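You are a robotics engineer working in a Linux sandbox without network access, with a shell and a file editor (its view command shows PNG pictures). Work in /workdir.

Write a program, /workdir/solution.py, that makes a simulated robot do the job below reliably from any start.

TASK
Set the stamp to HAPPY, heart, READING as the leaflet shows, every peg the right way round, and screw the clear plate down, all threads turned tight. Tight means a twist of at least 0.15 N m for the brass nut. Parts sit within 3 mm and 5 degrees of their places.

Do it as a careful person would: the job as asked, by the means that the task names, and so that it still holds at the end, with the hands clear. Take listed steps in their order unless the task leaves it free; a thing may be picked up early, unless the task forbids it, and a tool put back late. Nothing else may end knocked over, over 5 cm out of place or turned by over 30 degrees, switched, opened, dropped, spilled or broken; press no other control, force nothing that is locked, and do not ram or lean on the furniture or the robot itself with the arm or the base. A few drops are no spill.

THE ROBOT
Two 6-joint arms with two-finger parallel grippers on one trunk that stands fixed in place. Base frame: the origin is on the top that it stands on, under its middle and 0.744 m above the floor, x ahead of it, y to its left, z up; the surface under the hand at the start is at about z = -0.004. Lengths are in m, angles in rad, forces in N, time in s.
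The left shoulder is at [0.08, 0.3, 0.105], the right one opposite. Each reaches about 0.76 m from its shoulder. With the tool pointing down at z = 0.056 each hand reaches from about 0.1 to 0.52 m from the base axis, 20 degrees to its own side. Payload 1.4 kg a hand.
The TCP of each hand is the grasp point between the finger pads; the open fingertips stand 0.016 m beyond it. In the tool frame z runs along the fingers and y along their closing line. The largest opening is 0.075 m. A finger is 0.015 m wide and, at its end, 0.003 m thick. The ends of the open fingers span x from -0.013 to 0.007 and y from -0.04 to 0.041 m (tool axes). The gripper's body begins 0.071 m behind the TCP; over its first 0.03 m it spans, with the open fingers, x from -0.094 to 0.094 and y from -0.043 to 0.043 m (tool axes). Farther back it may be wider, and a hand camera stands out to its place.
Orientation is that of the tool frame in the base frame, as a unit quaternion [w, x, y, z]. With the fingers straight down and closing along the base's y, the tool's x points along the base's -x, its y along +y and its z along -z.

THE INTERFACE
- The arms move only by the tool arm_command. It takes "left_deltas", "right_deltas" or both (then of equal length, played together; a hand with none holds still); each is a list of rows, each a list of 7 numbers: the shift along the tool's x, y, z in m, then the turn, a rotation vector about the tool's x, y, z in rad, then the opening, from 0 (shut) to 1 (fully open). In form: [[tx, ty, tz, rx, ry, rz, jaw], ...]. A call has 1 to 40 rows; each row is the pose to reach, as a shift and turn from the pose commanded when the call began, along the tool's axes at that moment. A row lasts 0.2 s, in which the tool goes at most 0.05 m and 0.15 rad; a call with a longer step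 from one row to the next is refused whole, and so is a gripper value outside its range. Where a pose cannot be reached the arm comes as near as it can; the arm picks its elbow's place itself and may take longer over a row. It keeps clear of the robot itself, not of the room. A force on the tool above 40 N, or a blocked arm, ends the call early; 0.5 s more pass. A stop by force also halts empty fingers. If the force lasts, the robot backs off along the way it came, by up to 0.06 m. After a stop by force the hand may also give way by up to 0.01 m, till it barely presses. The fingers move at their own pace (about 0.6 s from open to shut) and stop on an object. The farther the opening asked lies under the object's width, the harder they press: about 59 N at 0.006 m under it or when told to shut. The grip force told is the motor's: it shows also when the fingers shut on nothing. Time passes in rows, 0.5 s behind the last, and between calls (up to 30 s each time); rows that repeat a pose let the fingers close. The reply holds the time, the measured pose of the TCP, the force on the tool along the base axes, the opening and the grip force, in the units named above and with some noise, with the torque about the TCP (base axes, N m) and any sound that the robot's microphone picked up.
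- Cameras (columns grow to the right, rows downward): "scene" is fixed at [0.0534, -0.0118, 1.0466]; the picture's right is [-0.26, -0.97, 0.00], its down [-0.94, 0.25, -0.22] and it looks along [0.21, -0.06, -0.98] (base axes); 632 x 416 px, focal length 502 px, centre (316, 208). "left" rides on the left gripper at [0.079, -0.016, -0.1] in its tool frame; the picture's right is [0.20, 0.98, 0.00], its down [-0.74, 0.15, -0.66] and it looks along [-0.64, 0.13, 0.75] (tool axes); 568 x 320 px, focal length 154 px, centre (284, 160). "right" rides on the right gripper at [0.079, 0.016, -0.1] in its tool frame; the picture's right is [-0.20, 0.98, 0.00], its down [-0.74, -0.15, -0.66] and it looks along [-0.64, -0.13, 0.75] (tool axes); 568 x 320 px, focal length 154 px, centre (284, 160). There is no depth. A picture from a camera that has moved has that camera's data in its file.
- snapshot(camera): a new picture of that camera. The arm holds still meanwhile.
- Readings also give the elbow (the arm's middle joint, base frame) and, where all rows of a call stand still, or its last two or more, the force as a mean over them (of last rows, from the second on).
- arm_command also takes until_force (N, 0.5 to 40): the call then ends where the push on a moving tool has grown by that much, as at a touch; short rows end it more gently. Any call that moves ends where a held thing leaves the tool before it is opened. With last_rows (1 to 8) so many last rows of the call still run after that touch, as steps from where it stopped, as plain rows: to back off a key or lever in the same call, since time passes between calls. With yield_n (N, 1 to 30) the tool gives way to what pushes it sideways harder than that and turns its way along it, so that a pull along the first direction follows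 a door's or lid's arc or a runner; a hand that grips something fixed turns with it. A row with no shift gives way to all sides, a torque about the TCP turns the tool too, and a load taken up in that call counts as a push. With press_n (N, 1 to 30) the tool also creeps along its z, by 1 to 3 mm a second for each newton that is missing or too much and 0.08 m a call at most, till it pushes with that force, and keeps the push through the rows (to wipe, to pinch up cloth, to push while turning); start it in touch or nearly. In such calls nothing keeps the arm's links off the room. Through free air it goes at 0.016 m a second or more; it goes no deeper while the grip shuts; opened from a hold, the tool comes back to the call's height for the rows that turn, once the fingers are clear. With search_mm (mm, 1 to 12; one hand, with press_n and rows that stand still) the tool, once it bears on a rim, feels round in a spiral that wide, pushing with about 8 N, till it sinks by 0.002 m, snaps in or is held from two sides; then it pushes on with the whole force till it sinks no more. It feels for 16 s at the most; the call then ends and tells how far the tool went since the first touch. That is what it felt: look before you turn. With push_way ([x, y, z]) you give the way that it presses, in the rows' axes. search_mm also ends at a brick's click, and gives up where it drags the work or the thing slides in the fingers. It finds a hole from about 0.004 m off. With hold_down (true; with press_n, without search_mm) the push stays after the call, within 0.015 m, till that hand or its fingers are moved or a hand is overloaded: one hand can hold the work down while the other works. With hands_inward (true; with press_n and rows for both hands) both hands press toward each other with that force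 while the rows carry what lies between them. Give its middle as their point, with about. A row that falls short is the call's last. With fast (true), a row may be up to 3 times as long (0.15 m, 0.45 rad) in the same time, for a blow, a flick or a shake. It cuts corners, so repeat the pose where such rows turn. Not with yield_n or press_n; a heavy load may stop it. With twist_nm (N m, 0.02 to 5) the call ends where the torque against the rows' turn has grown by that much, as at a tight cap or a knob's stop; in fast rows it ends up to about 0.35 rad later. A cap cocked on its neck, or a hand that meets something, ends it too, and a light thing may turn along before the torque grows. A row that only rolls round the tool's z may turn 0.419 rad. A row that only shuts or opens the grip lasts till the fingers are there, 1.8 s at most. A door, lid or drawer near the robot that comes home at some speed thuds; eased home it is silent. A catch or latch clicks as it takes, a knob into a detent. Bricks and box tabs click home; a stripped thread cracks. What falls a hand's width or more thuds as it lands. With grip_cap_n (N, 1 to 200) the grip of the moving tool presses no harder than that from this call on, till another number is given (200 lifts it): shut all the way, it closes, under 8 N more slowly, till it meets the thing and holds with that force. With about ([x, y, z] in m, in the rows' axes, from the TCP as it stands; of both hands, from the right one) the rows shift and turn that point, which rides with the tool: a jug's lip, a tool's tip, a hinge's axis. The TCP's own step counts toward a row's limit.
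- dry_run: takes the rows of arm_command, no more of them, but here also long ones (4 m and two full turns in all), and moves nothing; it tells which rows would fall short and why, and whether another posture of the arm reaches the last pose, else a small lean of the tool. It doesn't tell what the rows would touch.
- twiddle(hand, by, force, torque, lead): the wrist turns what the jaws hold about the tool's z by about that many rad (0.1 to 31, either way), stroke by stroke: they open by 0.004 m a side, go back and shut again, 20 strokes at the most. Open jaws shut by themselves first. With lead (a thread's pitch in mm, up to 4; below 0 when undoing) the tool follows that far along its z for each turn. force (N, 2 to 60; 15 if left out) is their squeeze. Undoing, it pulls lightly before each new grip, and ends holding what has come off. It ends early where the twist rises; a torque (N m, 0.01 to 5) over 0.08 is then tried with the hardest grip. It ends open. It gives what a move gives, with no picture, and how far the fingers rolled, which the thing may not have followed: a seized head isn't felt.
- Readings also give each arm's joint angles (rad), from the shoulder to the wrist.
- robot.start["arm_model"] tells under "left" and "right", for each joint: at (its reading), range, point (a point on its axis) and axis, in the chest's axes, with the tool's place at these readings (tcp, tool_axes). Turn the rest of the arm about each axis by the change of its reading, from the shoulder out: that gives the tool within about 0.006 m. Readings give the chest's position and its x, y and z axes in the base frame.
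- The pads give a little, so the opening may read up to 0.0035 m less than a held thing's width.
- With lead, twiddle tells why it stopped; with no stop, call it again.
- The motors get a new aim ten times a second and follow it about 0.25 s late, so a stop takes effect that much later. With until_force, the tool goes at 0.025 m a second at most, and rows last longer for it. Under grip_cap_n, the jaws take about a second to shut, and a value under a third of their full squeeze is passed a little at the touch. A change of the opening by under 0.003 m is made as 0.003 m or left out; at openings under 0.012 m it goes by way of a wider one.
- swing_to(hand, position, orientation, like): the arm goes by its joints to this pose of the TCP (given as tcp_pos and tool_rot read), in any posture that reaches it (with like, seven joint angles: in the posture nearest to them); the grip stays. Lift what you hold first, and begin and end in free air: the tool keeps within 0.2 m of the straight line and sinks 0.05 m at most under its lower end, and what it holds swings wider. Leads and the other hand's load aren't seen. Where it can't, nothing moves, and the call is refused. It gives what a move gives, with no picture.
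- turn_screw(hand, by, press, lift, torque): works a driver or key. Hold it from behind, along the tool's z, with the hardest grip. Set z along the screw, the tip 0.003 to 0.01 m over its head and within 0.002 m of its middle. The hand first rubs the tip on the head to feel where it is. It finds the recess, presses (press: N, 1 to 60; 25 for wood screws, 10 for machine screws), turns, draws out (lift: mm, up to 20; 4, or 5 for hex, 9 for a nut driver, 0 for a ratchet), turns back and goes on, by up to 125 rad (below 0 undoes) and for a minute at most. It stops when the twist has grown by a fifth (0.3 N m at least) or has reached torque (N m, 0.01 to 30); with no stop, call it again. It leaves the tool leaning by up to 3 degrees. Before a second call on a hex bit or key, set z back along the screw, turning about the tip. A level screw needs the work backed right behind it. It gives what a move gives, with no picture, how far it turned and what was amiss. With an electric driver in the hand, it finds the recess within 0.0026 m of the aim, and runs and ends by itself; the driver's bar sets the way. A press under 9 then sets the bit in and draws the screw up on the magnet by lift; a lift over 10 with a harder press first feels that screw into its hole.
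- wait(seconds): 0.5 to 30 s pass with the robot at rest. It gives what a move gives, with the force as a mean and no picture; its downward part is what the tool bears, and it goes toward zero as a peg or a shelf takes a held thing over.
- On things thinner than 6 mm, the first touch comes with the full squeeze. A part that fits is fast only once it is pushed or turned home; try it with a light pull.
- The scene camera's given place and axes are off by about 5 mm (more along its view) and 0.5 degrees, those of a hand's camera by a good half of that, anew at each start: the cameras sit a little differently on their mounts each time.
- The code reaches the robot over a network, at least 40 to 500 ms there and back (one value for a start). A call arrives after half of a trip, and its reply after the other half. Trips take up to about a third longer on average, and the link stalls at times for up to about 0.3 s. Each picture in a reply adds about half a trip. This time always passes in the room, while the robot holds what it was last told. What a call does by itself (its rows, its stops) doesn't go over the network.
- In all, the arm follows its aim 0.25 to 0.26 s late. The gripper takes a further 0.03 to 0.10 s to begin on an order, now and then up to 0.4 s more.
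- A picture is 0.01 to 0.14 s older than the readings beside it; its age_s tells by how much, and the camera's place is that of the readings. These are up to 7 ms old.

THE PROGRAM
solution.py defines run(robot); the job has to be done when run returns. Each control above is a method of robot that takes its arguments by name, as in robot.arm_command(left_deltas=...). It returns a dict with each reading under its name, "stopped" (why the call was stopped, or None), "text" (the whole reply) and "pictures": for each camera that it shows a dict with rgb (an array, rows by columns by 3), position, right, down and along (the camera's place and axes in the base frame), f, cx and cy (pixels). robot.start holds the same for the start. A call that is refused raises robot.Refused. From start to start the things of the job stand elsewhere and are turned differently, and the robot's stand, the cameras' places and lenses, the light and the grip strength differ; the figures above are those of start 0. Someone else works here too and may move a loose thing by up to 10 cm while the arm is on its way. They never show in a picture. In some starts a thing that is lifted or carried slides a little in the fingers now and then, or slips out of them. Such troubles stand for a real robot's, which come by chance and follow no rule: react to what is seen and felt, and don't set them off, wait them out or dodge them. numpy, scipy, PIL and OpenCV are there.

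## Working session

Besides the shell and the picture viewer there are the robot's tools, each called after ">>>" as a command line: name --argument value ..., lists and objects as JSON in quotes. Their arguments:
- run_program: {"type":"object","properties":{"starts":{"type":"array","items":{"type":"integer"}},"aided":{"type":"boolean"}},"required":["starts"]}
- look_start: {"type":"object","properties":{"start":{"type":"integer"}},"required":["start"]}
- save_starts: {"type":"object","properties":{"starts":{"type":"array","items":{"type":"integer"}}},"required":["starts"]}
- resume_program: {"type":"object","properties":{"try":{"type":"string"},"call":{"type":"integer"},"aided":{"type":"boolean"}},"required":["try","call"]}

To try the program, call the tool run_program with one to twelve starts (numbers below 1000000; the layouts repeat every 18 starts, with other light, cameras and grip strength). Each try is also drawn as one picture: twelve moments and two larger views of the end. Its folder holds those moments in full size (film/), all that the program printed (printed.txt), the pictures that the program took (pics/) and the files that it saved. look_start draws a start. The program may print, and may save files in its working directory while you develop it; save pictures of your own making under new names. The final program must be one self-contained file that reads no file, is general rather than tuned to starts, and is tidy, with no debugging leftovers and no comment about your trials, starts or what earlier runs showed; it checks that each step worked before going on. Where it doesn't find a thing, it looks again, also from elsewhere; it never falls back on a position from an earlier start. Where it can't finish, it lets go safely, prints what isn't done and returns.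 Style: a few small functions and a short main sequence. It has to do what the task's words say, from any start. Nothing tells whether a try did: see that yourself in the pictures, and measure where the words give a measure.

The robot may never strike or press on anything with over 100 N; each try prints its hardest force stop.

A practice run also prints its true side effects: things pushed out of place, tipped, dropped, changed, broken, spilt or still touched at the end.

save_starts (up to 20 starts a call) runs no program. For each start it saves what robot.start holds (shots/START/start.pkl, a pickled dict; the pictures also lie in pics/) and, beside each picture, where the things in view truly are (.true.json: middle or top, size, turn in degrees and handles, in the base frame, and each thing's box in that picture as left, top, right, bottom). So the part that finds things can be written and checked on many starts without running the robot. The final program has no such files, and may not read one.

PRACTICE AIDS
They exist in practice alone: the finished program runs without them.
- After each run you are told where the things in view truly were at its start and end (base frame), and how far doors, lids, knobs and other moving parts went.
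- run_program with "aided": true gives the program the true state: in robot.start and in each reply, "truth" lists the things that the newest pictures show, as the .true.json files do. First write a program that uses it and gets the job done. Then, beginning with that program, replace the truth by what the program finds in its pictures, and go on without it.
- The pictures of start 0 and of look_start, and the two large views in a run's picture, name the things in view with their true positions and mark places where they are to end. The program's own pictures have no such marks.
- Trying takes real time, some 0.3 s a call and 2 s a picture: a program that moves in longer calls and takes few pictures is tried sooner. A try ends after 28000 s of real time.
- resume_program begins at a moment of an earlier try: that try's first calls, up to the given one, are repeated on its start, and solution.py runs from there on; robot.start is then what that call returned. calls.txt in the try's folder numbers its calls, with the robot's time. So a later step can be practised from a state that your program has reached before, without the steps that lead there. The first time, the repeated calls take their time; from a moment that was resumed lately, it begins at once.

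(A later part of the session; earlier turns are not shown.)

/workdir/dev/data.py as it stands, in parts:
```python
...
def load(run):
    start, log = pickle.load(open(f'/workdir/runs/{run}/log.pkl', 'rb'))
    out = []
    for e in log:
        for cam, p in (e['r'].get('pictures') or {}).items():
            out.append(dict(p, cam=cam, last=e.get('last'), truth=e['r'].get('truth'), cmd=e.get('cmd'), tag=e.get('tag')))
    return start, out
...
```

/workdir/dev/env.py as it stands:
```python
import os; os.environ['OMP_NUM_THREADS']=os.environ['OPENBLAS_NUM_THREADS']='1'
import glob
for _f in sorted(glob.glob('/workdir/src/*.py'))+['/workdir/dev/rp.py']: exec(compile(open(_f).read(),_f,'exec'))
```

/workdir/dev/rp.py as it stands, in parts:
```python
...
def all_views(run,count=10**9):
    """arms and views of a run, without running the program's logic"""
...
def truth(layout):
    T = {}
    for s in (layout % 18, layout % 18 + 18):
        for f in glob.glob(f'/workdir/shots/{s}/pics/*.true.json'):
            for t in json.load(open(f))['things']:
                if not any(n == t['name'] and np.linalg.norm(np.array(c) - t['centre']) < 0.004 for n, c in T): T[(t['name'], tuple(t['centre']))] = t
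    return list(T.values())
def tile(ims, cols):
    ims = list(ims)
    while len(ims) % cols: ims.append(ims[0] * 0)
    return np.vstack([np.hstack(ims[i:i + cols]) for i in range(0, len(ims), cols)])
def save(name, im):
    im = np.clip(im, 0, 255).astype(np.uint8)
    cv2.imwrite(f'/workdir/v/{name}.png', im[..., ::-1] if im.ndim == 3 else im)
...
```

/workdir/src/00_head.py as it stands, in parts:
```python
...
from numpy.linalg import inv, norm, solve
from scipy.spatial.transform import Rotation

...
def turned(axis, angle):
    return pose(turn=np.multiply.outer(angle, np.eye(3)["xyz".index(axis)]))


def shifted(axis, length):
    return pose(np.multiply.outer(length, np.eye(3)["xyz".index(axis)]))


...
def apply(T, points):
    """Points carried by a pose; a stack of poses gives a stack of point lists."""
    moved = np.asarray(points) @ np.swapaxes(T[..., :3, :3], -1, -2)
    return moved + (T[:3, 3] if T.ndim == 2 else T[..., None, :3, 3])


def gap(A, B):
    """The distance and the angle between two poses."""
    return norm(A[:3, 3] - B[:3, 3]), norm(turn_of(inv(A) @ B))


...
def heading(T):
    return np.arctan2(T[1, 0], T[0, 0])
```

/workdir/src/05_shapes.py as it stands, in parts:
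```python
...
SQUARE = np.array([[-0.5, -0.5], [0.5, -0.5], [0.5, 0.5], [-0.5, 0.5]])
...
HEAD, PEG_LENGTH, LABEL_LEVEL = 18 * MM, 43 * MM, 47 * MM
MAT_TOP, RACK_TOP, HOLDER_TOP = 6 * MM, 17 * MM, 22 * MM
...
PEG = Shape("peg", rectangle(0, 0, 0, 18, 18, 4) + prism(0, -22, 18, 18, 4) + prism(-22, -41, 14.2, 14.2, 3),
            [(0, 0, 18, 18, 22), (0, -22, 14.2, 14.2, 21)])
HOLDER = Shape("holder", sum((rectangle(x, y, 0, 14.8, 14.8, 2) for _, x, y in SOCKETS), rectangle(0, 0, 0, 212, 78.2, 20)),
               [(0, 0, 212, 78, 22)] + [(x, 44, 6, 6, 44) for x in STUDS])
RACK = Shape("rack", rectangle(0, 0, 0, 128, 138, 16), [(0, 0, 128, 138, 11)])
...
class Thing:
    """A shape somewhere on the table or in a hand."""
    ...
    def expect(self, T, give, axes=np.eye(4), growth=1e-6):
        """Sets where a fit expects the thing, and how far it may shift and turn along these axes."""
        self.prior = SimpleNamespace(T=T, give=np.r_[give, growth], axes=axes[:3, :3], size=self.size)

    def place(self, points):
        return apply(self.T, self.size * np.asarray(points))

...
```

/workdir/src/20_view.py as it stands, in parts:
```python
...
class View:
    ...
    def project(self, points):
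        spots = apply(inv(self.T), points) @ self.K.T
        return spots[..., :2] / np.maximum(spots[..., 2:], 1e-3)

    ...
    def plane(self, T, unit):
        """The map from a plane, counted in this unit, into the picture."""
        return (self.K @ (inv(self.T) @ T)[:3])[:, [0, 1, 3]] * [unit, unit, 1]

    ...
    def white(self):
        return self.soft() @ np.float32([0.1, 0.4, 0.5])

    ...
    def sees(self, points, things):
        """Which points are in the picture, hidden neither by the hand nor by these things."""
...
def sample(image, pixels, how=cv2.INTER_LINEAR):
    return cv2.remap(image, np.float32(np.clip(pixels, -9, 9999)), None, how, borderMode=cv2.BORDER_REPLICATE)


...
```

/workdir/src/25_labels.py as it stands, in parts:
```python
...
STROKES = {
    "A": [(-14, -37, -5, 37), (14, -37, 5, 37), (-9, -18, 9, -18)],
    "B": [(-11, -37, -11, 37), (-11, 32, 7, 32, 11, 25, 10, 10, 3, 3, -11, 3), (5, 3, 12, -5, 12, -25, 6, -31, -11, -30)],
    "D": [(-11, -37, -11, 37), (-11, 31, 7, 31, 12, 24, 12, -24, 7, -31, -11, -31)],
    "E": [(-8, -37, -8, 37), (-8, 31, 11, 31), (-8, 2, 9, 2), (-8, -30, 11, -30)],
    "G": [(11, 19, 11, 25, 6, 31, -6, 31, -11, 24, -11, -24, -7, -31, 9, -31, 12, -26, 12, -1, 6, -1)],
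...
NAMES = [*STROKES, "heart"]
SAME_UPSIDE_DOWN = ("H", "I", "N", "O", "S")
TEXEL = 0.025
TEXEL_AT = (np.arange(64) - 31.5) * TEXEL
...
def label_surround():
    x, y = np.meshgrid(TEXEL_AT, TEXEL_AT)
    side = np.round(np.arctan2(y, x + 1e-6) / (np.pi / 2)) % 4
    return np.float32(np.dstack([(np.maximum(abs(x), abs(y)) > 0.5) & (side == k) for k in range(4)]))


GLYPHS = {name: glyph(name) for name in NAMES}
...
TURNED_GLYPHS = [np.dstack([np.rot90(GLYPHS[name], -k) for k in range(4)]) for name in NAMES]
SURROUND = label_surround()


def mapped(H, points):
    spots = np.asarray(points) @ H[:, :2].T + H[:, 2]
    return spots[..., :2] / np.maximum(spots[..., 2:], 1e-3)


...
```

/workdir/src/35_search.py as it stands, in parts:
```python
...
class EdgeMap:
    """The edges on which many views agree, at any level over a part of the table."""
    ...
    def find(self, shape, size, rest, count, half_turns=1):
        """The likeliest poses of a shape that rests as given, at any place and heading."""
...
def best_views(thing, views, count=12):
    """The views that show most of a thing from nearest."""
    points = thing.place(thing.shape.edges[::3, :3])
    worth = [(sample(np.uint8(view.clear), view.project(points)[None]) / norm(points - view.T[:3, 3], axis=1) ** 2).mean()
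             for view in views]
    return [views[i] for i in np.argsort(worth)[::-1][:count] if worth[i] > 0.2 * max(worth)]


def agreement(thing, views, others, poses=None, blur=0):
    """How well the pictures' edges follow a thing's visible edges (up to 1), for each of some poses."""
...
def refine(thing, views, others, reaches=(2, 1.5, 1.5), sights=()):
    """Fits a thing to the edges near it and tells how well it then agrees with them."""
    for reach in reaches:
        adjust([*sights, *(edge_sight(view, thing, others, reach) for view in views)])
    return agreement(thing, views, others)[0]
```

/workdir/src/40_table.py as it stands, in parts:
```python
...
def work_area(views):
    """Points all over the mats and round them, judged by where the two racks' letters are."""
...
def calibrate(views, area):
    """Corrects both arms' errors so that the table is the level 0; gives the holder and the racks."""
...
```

View /workdir/v/layouts.png

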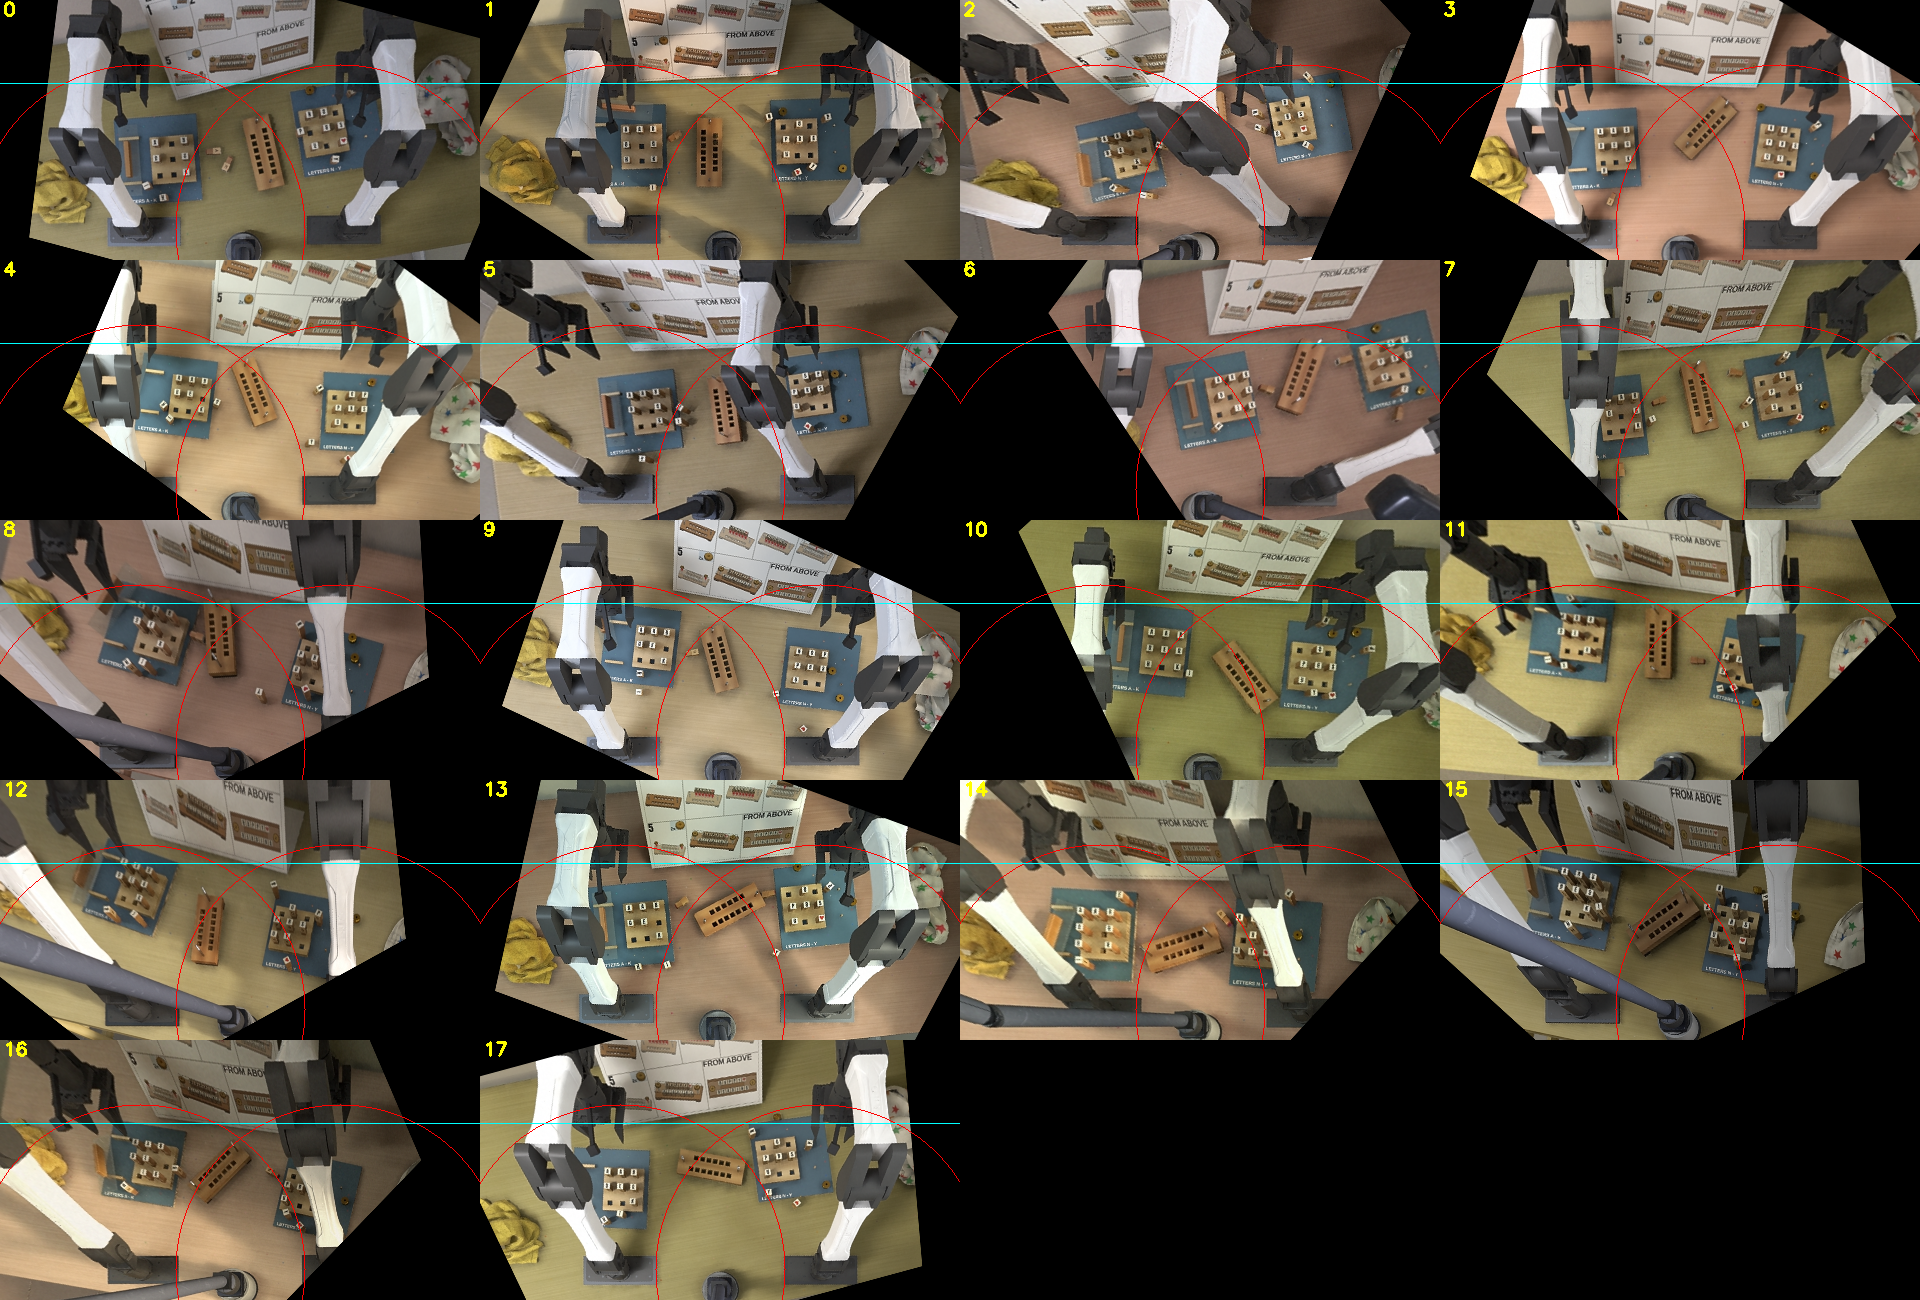

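```bash
cd /workdir && ls runs/009_start19/pics | wc -l && mkdir -p cache && cat >> dev/rp.py <<'EOF'
SURVEYS=sorted((os.path.basename(d) for d in glob.glob('/workdir/runs/00[679]_*')+glob.glob('/workdir/runs/010_*')),key=lambda r:int(r.split('start')[1])%18)
def surveyed(run):
    R,arms,V=all_views(run,54); f=f'/workdir/cache/{run}.pkl'
    if not os.path.exists(f):
        area=work_area(V); fx,pegs=calibrate(V,area)
        pickle.dump((area,[a.errors for a in arms],[v.slop for v in V],[[(t.T,t.size,t.name) for t in g] for g in (fx,pegs)],
                     [[{k:x for k,x in vars(l).items() if k!='view'} for l in v.labels] for v in V]),open(f,'wb'))
    area,E,S,(fx,pg),L=pickle.load(open(f,'rb'))
    for a,e in zip(arms,E): a.errors=e
    for v,s,l in zip(V,S,L): v.slop=s; v.place(); v.__dict__['labels']=[SimpleNamespace(view=v,**d) for d in l]
    return arms,V,area,[Thing(s,T,k) for s,(T,k,n) in zip((HOLDER,RACK,RACK),fx)],[Thing(PEG,T,fx[0][1],n) for T,k,n in pg]
EOF
cat > dev/c0.py <<'EOF'
from env import *
for run in SURVEYS[int(sys.argv[1])::2]:
    t=time.time()
    try:
        arms,V,area,fx,pegs=surveyed(run)
        print(run,int(run.split('start')[1])%18,[round(f.size,3) for f in fx],[round(agreement(f,best_views(f,V),pegs)[0],2) for f in fx],''.join(sorted(p.name[0] for p in pegs)),round(time.time()-t))
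    except Exception as e: print(run,'ERR',repr(e))
EOF
cd dev; (python3 c0.py 0 > /tmp/a0 & python3 c0.py 1 > /tmp/a1; wait); cat /tmp/a0 /tmp/a1 | sed 's/np.float64//g'
```

```text
114
006_start0 0 [(1.007), (1.008), (1.008)] [(0.73), (0.76), (0.74)] ABDGHIKNOPPRSUYh 15
009_start20 2 [(0.929), (0.932), (0.929)] [(0.73), (0.74), (0.74)] AABDEGIKNNOPPRSUYh 15
009_start22 4 [(0.905), (0.904), (0.904)] [(0.71), (0.76), (0.73)] AABDEGHIKNOPPRSUYh 15
006_start6 6 [(0.988), (0.992), (0.99)] [(0.76), (0.77), (0.77)] AABBDGHIKOPPRSUYh 14
006_start8 8 [(0.979), (0.979), (0.978)] [(0.78), (0.78), (0.77)] AABDEHIKNOPPRSUYh 15
009_start28 10 [(1.025), (1.027), (1.025)] [(0.61), (0.78), (0.74)] AABDEGHIKNOPPRSUYh 13
007_start12 12 [(0.908), (0.91), (0.911)] [(0.78), (0.81), (0.75)] AAABDEIKNNOPPRSUYh 14
009_start32 14 [(1.046), (1.048), (1.047)] [(0.79), (0.72), (0.78)] AABDEGIKNNORSUYh 14
009_start35 17 [(0.916), (0.917), (0.916)] [(0.68), (0.77), (0.72)] AABDEGIKNOPPRSUYh 14
009_start19 1 [(0.952), (0.953), (0.954)] [(0.75), (0.79), (0.71)] AABDGIKNOPPRRSUYh 16
009_start21 3 [(0.917), (0.916), (0.914)] [(0.69), (0.75), (0.69)] AABDEGHKNOPPRSUYh 15
009_start23 5 [(0.918), (0.919), (0.918)] [(0.77), (0.79), (0.76)] AABDEGHIKNOPPRSUYh 15
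006_start7 7 [(0.943), (0.942), (0.943)] [(0.78), (0.81), (0.76)] AAABDGIKOPPRSUYh 14
009_start27 9 [(0.902), (0.901), (0.903)] [(0.68), (0.73), (0.67)] AABDEIKNNOPPRSUYh 14
009_start29 11 [(0.951), (0.952), (0.954)] [(0.76), (0.79), (0.68)] AABDEGHIKOPPRSUYh 14
009_start31 13 [(0.946), (0.947), (0.948)] [(0.76), (0.78), (0.75)] AABDEIKNOPPRSUYh 14
009_start34 16 [(0.912), (0.915), (0.915)] [(0.73), (0.73), (0.72)] AABDEGIKNOPPRSUYh 14
```

>>> run_program --starts '[33]'

```text
start 33: the program ran to its end; ended at 178 s after 122 calls; force stops 0; side effects: none; picture: runs/010_start33/film.png
truly, at the start (base frame, m): stamp holder middle [0.306, 0.052, 0.027], turned 126.0 degrees; letter a peg middle [0.418, 0.314, 0.022], turned -101.0 degrees; letter a peg middle [0.41, 0.274, 0.022], turned -101.0 degrees; letter d peg middle [0.374, 0.323, 0.022], turned -101.0 degrees; letter e peg middle [0.366, 0.283, 0.022], turned -101.0 degrees; letter g peg middle [0.358, 0.243, 0.022], turned -101.0 degrees; letter h peg middle [0.269, 0.304, 0.022], turned 118.0 degrees; letter i peg middle [0.319, 0.218, 0.022], turned 99.0 degrees; letter n peg middle [0.373, -0.121, 0.022], turned 77.0 degrees; letter p peg middle [0.349, -0.251, 0.022], turned -164.0 degrees; letter p peg middle [0.319, -0.087, 0.022], turned 92.0 degrees; letter r peg middle [0.278, -0.156, 0.022], turned -101.0 degrees; letter y peg middle [0.179, -0.171, 0.022], turned 91.0 degrees; heart peg middle [0.226, -0.187, 0.022], turned -101.0 degrees; press plate middle [0.415, 0.425, 0.028], turned 12.0 degrees; brass nut middle [0.329, -0.336, 0.008], turned 145.0 degrees
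truly, at the end (base frame, m): stamp holder middle [0.306, 0.052, 0.027], turned 126.0 degrees; letter a peg middle [0.418, 0.314, 0.022], turned -101.0 degrees; letter a peg middle [0.41, 0.274, 0.022], turned -101.0 degrees; letter d peg middle [0.374, 0.323, 0.022], turned -101.0 degrees; letter e peg middle [0.366, 0.283, 0.022], turned -101.0 degrees; letter g peg middle [0.358, 0.243, 0.022], turned -101.0 degrees; letter h peg middle [0.269, 0.304, 0.022], turned 118.0 degrees; letter i peg middle [0.319, 0.218, 0.022], turned 99.0 degrees; letter n peg middle [0.373, -0.121, 0.022], turned 77.0 degrees; letter p peg middle [0.349, -0.251, 0.022], turned -164.0 degrees; letter p peg middle [0.319, -0.087, 0.022], turned 92.0 degrees; letter r peg middle [0.278, -0.156, 0.022], turned -101.0 degrees; letter y peg middle [0.179, -0.171, 0.022], turned 91.0 degrees; heart peg middle [0.226, -0.187, 0.022], turned -101.0 degrees; press plate middle [0.415, 0.425, 0.028], turned 12.0 degrees; brass nut middle [0.329, -0.336, 0.008], turned 145.0 degrees
```

```bash
cd /workdir/dev && cat > c1.py <<'EOF'
from env import *
for run in SURVEYS[int(sys.argv[1])::2]:
    arms,V,area,fx,lp=surveyed(run); k=fx[0].size; t=time.time()
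    E=EdgeMap(V,area.min(0),area.max(0))
    C=sorted((c for lv in (0,MAT_TOP) for c in E.find(PEG,k,shifted('z',(lv+PEG_LENGTH)*k),30,0.5)),key=lambda c:-c[0])
    P=[];S=[]
    for s,T in C:
        if all(gap(T,p.T)[0]>0.015 for p in P): P.append(Thing(PEG,T,k)); S.append(s)
    out=[]
    for p,s in list(zip(P,S))[:24]:
        p.expect(p.T,[0.003,0.003,0.003,0.01,0.01,0.2])
        a=refine(p,best_views(p,V),fx+[o for o in P[:18] if o is not p])
        near=min(lp,key=lambda o:gap(o.T,p.T)[0])
        out.append(f"{near.name[0] if gap(near.T,p.T)[0]<0.006 else '-'}{s*100:.0f}/{a*100:.0f}")
    print(int(run.split('start')[1])%18,' '.join(out[10:]),round(time.time()-t))
EOF
cat > par.sh <<'EOF'
#!/bin/bash
cd /workdir/dev; (python3 $1 0 $2 $3 > /tmp/a0 2>&1 & python3 $1 1 $2 $3 > /tmp/a1 2>&1; wait); cat /tmp/a0 /tmp/a1 | sed 's/np.float64//g' | sort -n -s -k1,1
EOF
chmod +x par.sh; ./par.sh c1.py
```

```text
0 G82/48 P81/56 K81/51 R79/47 A76/47 B76/48 -32/-1 -31/7 -29/21 -29/22 -28/18 -28/20 -27/-3 -26/13 4
1 G84/45 A84/46 A82/45 B81/45 D81/47 P81/50 O78/47 -33/20 -33/7 -33/11 -32/22 -31/18 -31/17 -29/19 4
2 U80/56 A78/43 A78/39 O78/46 S77/43 D77/47 B73/46 P63/47 -33/21 -32/16 -31/-5 -31/13 -29/14 -29/21 4
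3 D82/55 P81/50 B81/55 A81/54 h81/51 N78/48 O77/51 -36/21 -35/17 -35/21 -33/19 -32/22 -31/13 -31/14 4
4 P83/46 P83/51 A81/50 O81/49 A81/48 B81/50 K80/50 N72/52 -43/23 -41/21 -37/17 -36/14 -35/22 -32/16 4
5 U84/47 A84/49 S78/48 R78/46 P77/44 N77/51 P76/38 O75/43 -36/9 -36/25 -34/21 -33/9 -32/11 -31/13 4
6 P75/44 R72/39 S69/48 P66/47 O64/42 -45/23 -36/19 -36/19 -31/23 -30/26 -29/17 -27/17 -27/10 -26/14 4
7 R85/52 S85/50 P84/49 B84/46 P80/57 -42/7 -38/-2 -36/1 -35/13 -34/15 -33/4 -33/14 -32/17 -30/16 4
8 A84/52 D84/55 R83/50 O83/54 N82/58 B81/50 A80/49 -31/-2 -29/1 -29/16 -29/1 -28/17 -27/17 -27/12 4
9 B80/49 D80/51 N79/54 A78/44 I78/56 E78/52 A76/42 -43/21 -39/18 -33/15 -32/-3 -32/20 -32/16 -31/20 4
10 h81/52 S80/48 R79/45 Y77/50 P77/45 O76/39 P75/45 N62/43 -37/26 -35/19 -33/24 -33/12 -31/15 -30/8 4
11 D79/52 P78/56 A77/43 A74/44 B72/47 O70/51 G60/50 -36/23 -36/10 -36/11 -33/12 -31/22 -31/13 -31/11 4
12 P79/45 O79/48 K79/49 A79/40 S78/44 A76/42 E76/46 D73/43 -39/17 -37/24 -36/23 -36/8 -35/9 -34/13 4
13 P80/48 S80/47 R80/48 O79/50 P79/47 B79/48 -37/18 -33/25 -33/20 -32/12 -32/13 -32/16 -32/20 -31/20 4
14 N85/54 A85/50 O84/51 G83/49 E82/60 B80/52 -76/50 -42/22 -42/2 -41/1 -38/20 -35/19 -34/18 -34/1 4
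15 O84/51 S84/47 G84/45 B84/52 D83/49 I81/47 A81/48 P73/51 -51/16 -39/17 -38/25 -33/19 -33/2 -32/4 3
16 S79/52 B79/44 A79/45 O78/44 A78/43 h77/50 P71/42 -37/20 -35/14 -35/13 -33/17 -33/14 -32/17 -32/17 3
17 G82/43 U81/43 O80/43 -80/57 B78/42 R76/40 S75/43 P73/45 -44/23 -43/18 -41/18 -40/17 -38/18 -29/12 3
```

```bash
cd /workdir && cat >> src/25_labels.py <<'EOF'
def glyph_scores(peg, views, others):
    """How well each glyph, in each quarter turn, matches a peg's label in all these views together."""
    texels = np.c_[np.dstack(np.meshgrid(TEXEL_AT[1::2], TEXEL_AT[1::2])).reshape(-1, 2) - TEXEL / 2, [0] * 1024]
    face, total, count = abs(texels).max(1) < 0.5, 0, 1e-9
    for view in views:
        spots = view.project(peg.place(texels * HEAD))
        shown = face & view.sees(peg.place(texels * HEAD), [peg, *others])
        pixels = np.unique(np.int32(spots[shown].round()), axis=0)
        matches = []
        for blur in 0.5, 0.7, 1:
            mix = np.exp(-0.5 * np.float32(cdist(pixels, spots, "sqeuclidean")) / blur ** 2)
            mix /= mix.sum(1, keepdims=True)
            inner = mix @ shown > 0.85
            if inner.sum() > 20:
                x, y = pixels[inner].T
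                shading = np.linalg.qr(np.c_[x ** 0, x, y, mix[inner] @ shown])[0]
                both = np.c_[-view.white[y, x], mix[inner] @ SMALL_GLYPHS]
                both -= shading @ (shading.T @ both)
                both /= norm(both, axis=0) + 1e-9
                matches.append(both[:, 0] @ both[:, 1:])
        if matches:
            total, count = total + len(pixels) * max(matches, key=max), count + len(pixels)
    return (np.zeros(len(NAMES) * 4) + total / count).reshape(-1, 4)


EOF
python3 - <<'EOF'
import re
p='/workdir/src/25_labels.py'; s=open(p).read()
s=s.replace("SURROUND = label_surround()\n","SMALL_GLYPHS = np.hstack([cv2.resize(sheets, (32, 32), interpolation=cv2.INTER_AREA).reshape(-1, 4) for sheets in TURNED_GLYPHS])\nSURROUND = label_surround()\n")
open(p,'w').write(s)
p='/workdir/src/00_head.py'; s=open(p).read()
s=s.replace("from scipy.spatial.transform","from scipy.spatial.distance import cdist\nfrom scipy.spatial.transform")
open(p,'w').write(s)
EOF
cd dev; cat > c1.py <<'EOF'
from env import *
for run in SURVEYS[int(sys.argv[1])::2]:
    arms,V,area,fx,lp=surveyed(run); k=fx[0].size; t=time.time()
    E=EdgeMap(V,area.min(0),area.max(0))
    C=sorted((c for lv in (0,MAT_TOP) for c in E.find(PEG,k,shifted('z',(lv+PEG_LENGTH)*k),30,0.5)),key=lambda c:-c[0])
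    P=[];S=[]
    for s,T in C:
        if s>0.55 and all(gap(T,p.T)[0]>0.015 for p in P): P.append(Thing(PEG,T,k)); S.append(s)
    out=[]
    for p,s in list(zip(P,S))[:24]:
        p.expect(p.T,[0.003,0.003,0.003,0.01,0.01,0.2]); o=fx+[o for o in P[:18] if o is not p]
        a=refine(p,best_views(p,V),o)
        G=glyph_scores(p,best_views(p,V,8),o); b=G.max(1); i=np.argsort(-b); g=np.sort(G[i[0]])
        out.append((b[i[0]]-b[i[1]],NAMES[i[0]][0],NAMES[i[1]][0],b[i[0]],1 if NAMES[i[0]] in SAME_UPSIDE_DOWN else g[3]-g[2]))
    w=min(out,key=lambda o:o[4])
    print(int(run.split('start')[1])%18,''.join(sorted(o[1] for o in out)),' '.join(f"{a}/{b}:{m*100:.0f}({s*100:.0f})" for m,a,b,s,_ in sorted(out)[:4]),'turn',w[1],round(w[4],2),'min',round(min(o[3] for o in out),2),round(time.time()-t))
EOF
./par.sh c1.py
```

```text
0 ABDGIKNOPPRRSUYh R/H:0(96) D/O:0(98) O/D:1(97) R/B:1(97) turn D 0.01 min 0.95 4
1 AABGIKNNOOPPRSUYh N/R:0(95) O/D:0(96) O/D:1(97) R/B:2(97) turn B 0.03 min 0.94 4
2 AABDEGIKNNOPPRSUYh D/O:0(97) O/D:1(96) N/R:1(93) R/B:2(95) turn D 0.01 min 0.83 4
3 AABDEGHKNOPPRSUYh O/D:1(97) H/N:1(94) D/O:1(95) R/B:1(95) turn D 0.02 min 0.92 4
4 AABDEGIKNOPPRRSUYh R/H:0(95) D/O:0(95) O/D:1(96) R/B:1(97) turn D 0.01 min 0.95 5
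5 AABDEGHIKNOPPRSUYh N/K:0(94) D/O:0(97) H/R:1(93) R/B:1(97) turn D 0.01 min 0.93 4
6 AABBDGHIKPPRSUY D/O:0(98) B/O:0(95) R/N:1(97) G/B:1(97) turn D 0.01 min 0.95 4
7 AABDGIKOPPRSUYh D/O:0(98) O/D:1(97) R/B:2(97) G/O:2(98) turn D 0.01 min 0.94 4
8 AABDEHIKNOPPRSUYh O/D:0(97) H/R:1(96) D/O:1(97) R/B:2(97) turn D 0.01 min 0.94 5
9 AABDEIKNNOPPRSUYh D/O:1(96) O/D:1(96) N/H:2(96) R/B:2(96) turn D 0.02 min 0.96 4
10 AABDEGHIKNOPPRSUYh N/K:0(94) O/D:0(83) D/O:1(95) H/R:1(95) turn D 0.01 min 0.83 5
11 AABEGIKNOOPPRSUYh O/B:0(95) N/R:0(94) G/O:1(96) O/D:1(96) turn G 0.02 min 0.94 4
12 AABEGIKNNOOPPRSUYh N/K:0(96) G/B:0(97) O/B:1(97) R/B:1(98) turn R 0.03 min 0.96 5
13 AABDEIKOPPRRSUYh D/O:0(96) R/N:0(96) R/B:1(97) O/D:1(97) turn D 0.01 min 0.96 4
14 AABDEGIKNOPRRSUYh D/O:0(98) R/N:1(96) O/D:1(96) N/K:1(98) turn D 0.01 min 0.93 4
15 AABDEGIKNOPPRRSUYh D/O:0(98) R/N:0(94) N/K:1(97) O/D:1(96) turn D 0.01 min 0.94 5
16 AABEGIKOOPPRRSUYh O/D:0(97) R/N:0(93) O/D:1(98) R/B:1(98) turn R 0.03 min 0.93 4
17 AABEGIKKNOOPPRSUYh O/D:0(97) K/N:1(96) N/R:1(96) R/B:1(96) turn B 0.02 min 0.94 4
```

```bash
cd /workdir/dev; cat >> rp.py <<'EOF'
def standing(run):
    arms,V,area,fx,lp=surveyed(run); k=fx[0].size; f=f'/workdir/cache/{run}_pegs.pkl'
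    if not os.path.exists(f):
        E=EdgeMap(V,area.min(0),area.max(0)); P=[]
        for s,T in sorted((c for lv in (0,MAT_TOP) for c in E.find(PEG,k,shifted('z',(lv+PEG_LENGTH)*k),30,0.5)),key=lambda c:-c[0]):
            if s>0.55 and all(gap(T,p.T)[0]>0.015 for p in P): P.append(Thing(PEG,T,k))
        for p in P:
            p.expect(p.T,[0.003,0.003,0.003,0.01,0.01,0.2]); refine(p,best_views(p,V),fx+P)
        pickle.dump([p.T for p in P],open(f,'wb'))
    return arms,V,area,fx,[Thing(PEG,T,k) for T in pickle.load(open(f,'rb'))]
EOF
cat > c2.py <<'EOF'
from env import *
rows=[]
for run in ['007_start12','009_start35','009_start28','006_start0']:
    arms,V,area,fx,P=standing(run); a=[];b=[]
    for p in P:
        g=np.c_[np.dstack(np.meshgrid(np.linspace(-.7,.7,84),np.linspace(.7,-.7,84))).reshape(-1,2),[0]*84*84]*HEAD
        ims=[np.float32(sample(v.rgb,v.project(p.place(g)).reshape(84,84,2),cv2.INTER_CUBIC)) for v in best_views(p,V,6)]
        a.append(ims[0]); b.append(np.mean(ims,0))
    rows+=[tile(a,18),tile(b,18)]
save('a',np.vstack(rows))
EOF
python3 c2.py
```

```text
(no output)
```

View /workdir/v/a.png

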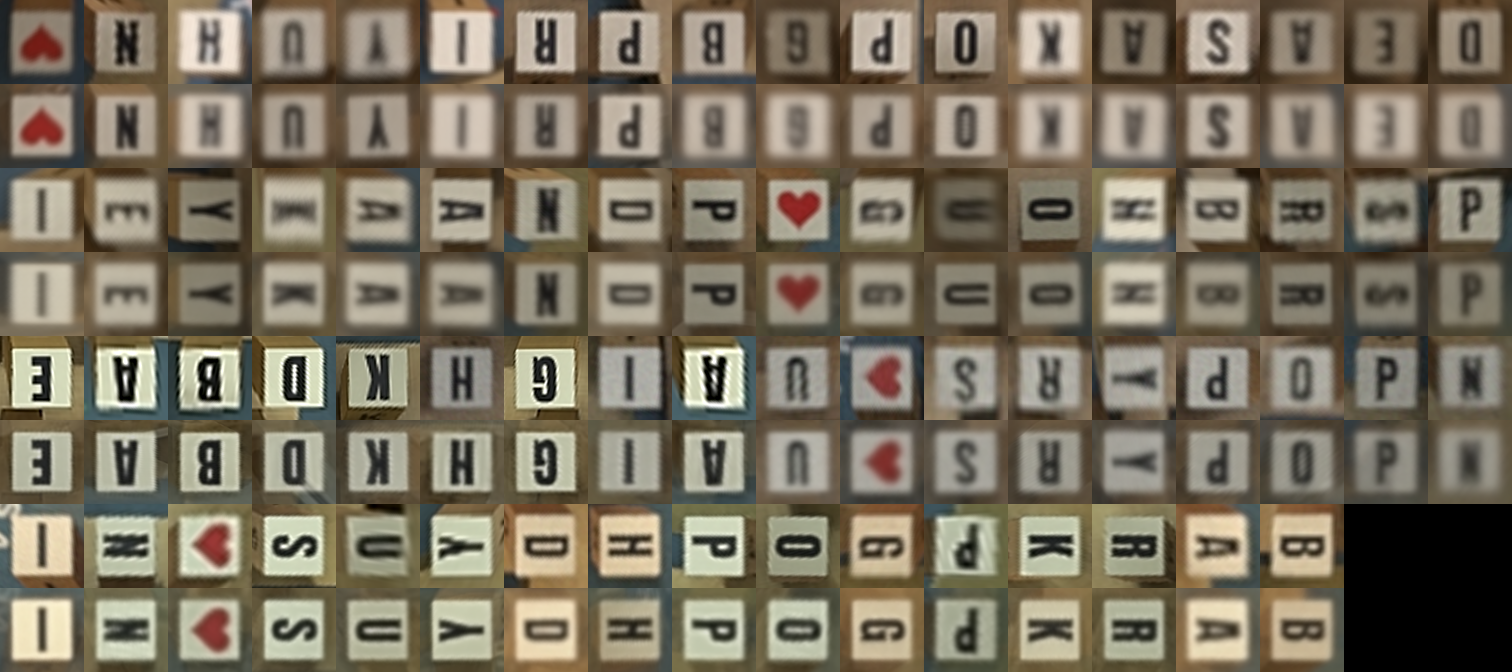

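```bash
cd /workdir && python3 - <<'EOF'
p='/workdir/src/25_labels.py'; s=open(p).read()
s=s[:s.index("def glyph_scores")]+'''def glyph_scores(peg, views, others):
    """How well each glyph, in each quarter turn, explains a peg's label in all these views together."""
    texels = np.c_[np.dstack(np.meshgrid(TEXEL_AT[1::2], TEXEL_AT[1::2])).reshape(-1, 2) - TEXEL / 2, [0] * 1024]
    points, total, count = peg.place(texels * HEAD), np.zeros(len(NAMES) * 4), 1e-9
    for view in views:
        spots, shown = view.project(points), (abs(texels).max(1) < 0.5) & view.sees(points, [peg, *others])
        pixels = np.unique(np.int32(spots[shown].round()), axis=0)
        dx, dy = np.float32(pixels.T[..., None] - spots.T[:, None])
        sharp, wide = (np.exp(-np.minimum((dx ** 2 + dy ** 2) / spread, 30)) for spread in (SP))
        sharp, wide = (mix / mix.sum(1, keepdims=True) for mix in (sharp, wide))
        inner = sharp @ shown > INNER
        if inner.sum() > 30:
            x, y = pixels[inner].T
            inks = np.stack([mix[inner] @ SMALL_GLYPHS for mix in (sharp, wide, wide * dx, wide * dy)])
            shading = np.linalg.qr(np.c_[x ** 0, x, y, wide[inner] @ shown])[0]
            seen, inks = (a - shading @ (shading.T @ a) for a in (view.white[y, x], np.vstack([inks, inks[:1] ** 2])))
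            fit = ((seen @ np.linalg.qr(inks.T)[0]) ** 2).sum(1) / (seen @ seen + 1)
            total, count = total - len(x) * np.log(1.003 - fit * (seen @ inks[0] < 0)), count + len(x)
    return total.reshape(-1, 4) / count


SP=(0.8,2.6);INNER=0.95
'''
open(p,'w').write(s)
EOF
cd dev; cat >> rp.py <<'EOF'
def named(run,P,fx):
    """true names and headings of found standing pegs (None where not known)"""
    L=int(run.split('start')[1]); out=[None]*len(P)
    T=[t for t in truth(L) if 'peg' in t['name']]; C=np.array([t['centre'][:2] for t in T]); X=np.array([p.T[:2,3] for p in P])
    for side in (0,1):
        mine=np.flatnonzero((X[:,1]>fx[0].T[1,3])==side)
        d=max((c-x for c in C for x in X[mine] if norm(c-x)<0.03),key=lambda d:np.exp(-(cdist(X[mine]+d,C).min(1)/0.006)**2).sum())
        for i in mine:
            e=norm(C-X[i]-d,axis=1)
            if e.min()<0.013: t=T[e.argmin()]; out[i]=('heart' if 'heart' in t['name'] else t['name'].split()[1].upper(),t)
    return out
EOF
cat > c1.py <<'EOF'
from env import *
if len(sys.argv)>2: exec(sys.argv[2])
for run in SURVEYS[int(sys.argv[1])::2]:
    arms,V,area,fx,P=standing(run); t=time.time(); out=[]; bad=''
    for p,tr in zip(P,named(run,P,fx)):
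        G=glyph_scores(p,best_views(p,V,8),fx+P); b=G.max(1); i=np.argsort(-b); g=np.sort(G[i[0]]); n=NAMES[i[0]]
        if tr:
            d=(np.degrees(heading(p.T))+90*G[i[0]].argmax()-tr[1]['turn_deg' if 'turn_deg' in tr[1] else [k for k in tr[1] if 'turn' in k or 'yaw' in k][0]]+45)%(180 if n in SAME_UPSIDE_DOWN else 360)-45
            if tr[0]!=n or abs(d)>20: bad+=f' BAD {tr[0]}->{n} {d:.0f}'
        out.append((b[i[0]]-b[i[1]],n[0],NAMES[i[1]][0],b[i[0]],9 if n in SAME_UPSIDE_DOWN else g[3]-g[2]))
    w=min(out,key=lambda o:o[4])
    print(int(run.split('start')[1])%18,''.join(sorted(o[1] for o in out)),' '.join(f"{a}/{b}:{m:.2f}({s:.1f})" for m,a,b,s,_ in sorted(out)[:2]),'turn',w[1],round(w[4],2),'min',round(min(o[3] for o in out),1),round(time.time()-t),bad)
EOF
./par.sh c1.py
```

```text
0 ABDGHIKNOPPRSUYh H/R:0.18(2.8) O/D:0.38(3.4) turn D 0.83 min 2.8 2 
1 AABDGHIKNOPPRSUYh H/R:0.02(2.5) D/O:0.13(3.1) turn D 0.46 min 2.5 2 
2 AABDEGIKNNOPPRSUYh N/R:0.01(2.4) D/O:0.31(3.2) turn D 0.63 min 2.3 2  BAD H->N -0
3 AABDEGHKNOPPRSUYh H/R:0.12(2.4) O/D:0.21(3.2) turn R 0.68 min 2.4 2 
4 AABDEGHIKNOPPRSUYh H/N:0.23(2.7) D/O:0.26(3.0) turn D 0.46 min 2.7 2 
5 AABDEGHIKNOPPRSUYh D/O:0.22(3.3) R/B:0.27(3.1) turn D 0.66 min 2.6 2 
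6 AABDGHIKOPPRSUY O/D:0.17(3.3) R/K:0.22(3.3) turn R 0.59 min 3.0 2 
7 AABDGIKOPPRSUYh D/O:0.32(3.5) O/D:0.38(3.3) turn D 0.68 min 2.6 1 
8 AABDEHIKNOPPRSUYh H/R:0.25(2.7) O/D:0.33(3.1) turn D 0.76 min 2.6 2 
9 AABDEIKNNOPPRSUYh N/H:0.03(3.1) O/D:0.33(3.2) turn D 0.82 min 2.8 2  BAD H->N -0
10 AABDEGHIKNOPPRSUYh D/O:0.27(3.2) H/R:0.30(2.6) turn D 0.62 min 2.6 2 
11 AABEGHIKOOPPRSUYh O/D:0.10(2.6) O/D:0.20(3.0) turn R 0.82 min 2.6 2  BAD D->O 0
12 AABDEGIKNNOPPRSUYh N/R:0.08(3.1) D/O:0.14(3.8) turn D 0.61 min 3.1 2  BAD H->N 0
13 AABDEIKOPPRRSUYh R/N:0.03(3.0) O/D:0.20(3.6) turn R 0.36 min 3.0 2  BAD H->R 1
14 AABDEGHIKNOPRSUYh H/R:0.20(2.9) O/D:0.31(3.3) turn G 0.95 min 2.8 2 
15 AABDEGHIKNOPPRSUYh H/R:0.16(2.6) O/D:0.26(3.5) turn D 0.75 min 2.6 2 
16 AABDEGHIKOPPRSUYh H/R:0.02(2.5) O/D:0.48(3.9) turn D 0.8 min 2.5 2 
17 AABDEGIKNOPPRRSUYh R/N:0.01(3.1) O/D:0.37(3.5) turn R 0.4 min 3.1 2  BAD H->R -0
```

```bash
cd /workdir/dev; cat > c3.py <<'EOF'
from env import *
# gather samples: (name, label coords of pixels -> via homography, values)
D=[]
for run in SURVEYS:
    arms,V,area,fx,P=standing(run)
    for p,tr in zip(P,named(run,P,fx)):
        G=glyph_scores(p,best_views(p,V,8),fx+P); n=tr[0] if tr else NAMES[G.max(1).argmax()]
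        T=p.T@turned('z',np.pi/2*G[NAMES.index(n)].argmax())
        for v in best_views(p,V,5):
            c=apply(T,np.c_[SQUARE,[0]*4]*HEAD*p.size)
            if not v.sees(np.vstack([c,c.mean(0)]),fx+P).all(): continue
            H=v.plane(T,HEAD*p.size); u=v.project(c); lo=u.min(0).astype(int); hi=u.max(0).astype(int)+1
            px=np.mgrid[lo[0]:hi[0],lo[1]:hi[1]].reshape(2,-1).T
            D.append((n,run+v.arm.side,H,px,v.rgb[px[:,1],px[:,0]]@[0.1,0.5,0.4]))
pickle.dump(D,open('/workdir/cache/glyphs.pkl','wb')); print(len(D))
EOF
python3 c3.py; cat > c4.py <<'EOF'
from env import *
D=pickle.load(open('/workdir/cache/glyphs.pkl','rb')); N=50
at=(np.arange(N)-N/2+0.5)/N; tex=np.dstack(np.meshgrid(at,at)).reshape(-1,2); act=(abs(tex[:,0])<0.28)&(abs(tex[:,1])<0.46)
import scipy.sparse as sp
d1=sp.diags([1,-1],[0,1],(N-1,N)); Gm=sp.vstack([sp.kron(sp.eye(N),d1),sp.kron(d1,sp.eye(N))]).tocsc()[:,act]
ims=[];old=[];OUT={}
for n in STROKES:
    t=cv2.resize(GLYPHS[n][12:52,12:52],(N,N)).ravel(); old.append(t.reshape(N,N)); S=[]
    for m,cam,H,px,val in D:
        if m!=n: continue
        q=mapped(H,SQUARE).astype(np.float32); ok=np.array([cv2.pointPolygonTest(q,(float(x),float(y)),True) for x,y in px])>1.2
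        if ok.sum()>120: S.append([H,px[ok],val[ok],np.zeros(2),0.6])
    for it in range(4):
        A=0;b=0
        for s in S:
            H,px,val,sh,sg=s; d=np.float32(px[:,None]+sh-mapped(H,tex)); r2=(d**2).sum(2); W=np.exp(-np.minimum(r2/2/sg**2,30)); W/=W.sum(1,keepdims=True)
            X=np.c_[np.ones(len(px)),px-px.mean(0),W@t,-(W*d[...,0])@t/sg**2,-(W*d[...,1])@t/sg**2,(W*(r2/sg**2-2))@t/sg]
            c=np.linalg.lstsq(X,val,rcond=None)[0]; s[3]=sh+np.clip(c[4:6]/c[3],-.5,.5); s[4]=float(np.clip(sg+0.7*c[6]/c[3],0.42,1.2))
            w=1/(np.var(val-X@c)/c[3]**2+0.003)/100; y=(val-X[:,:3]@c[:3])/c[3]; Wa=W[:,act]; A=A+w*Wa.T@Wa; b=b+w*Wa.T@y
        if it:
            x=t[act]
            for _ in range(8):
                out=(x<0)|(x>1); R=(Gm.T@sp.diags(0.05/np.sqrt((Gm@x)**2+0.01))@Gm).toarray()
                x=solve(A+R+np.diag(out*5.),b+5*(x>1))
            t=np.zeros(N*N); t[act]=np.clip(x,0,1)
    OUT[n]=t.reshape(N,N); ims.append(t.reshape(N,N))
pickle.dump(OUT,open('/workdir/cache/tex.pkl','wb'))
save('a',tile([cv2.resize(255-255*i[::-1,10:40],None,fx=4,fy=4,interpolation=cv2.INTER_CUBIC) for i in ims+old],15))
EOF
time python3 c4.py
```

```text
1492
real	1m42.332s
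user	1m41.791s
sys	0m0.456s
```

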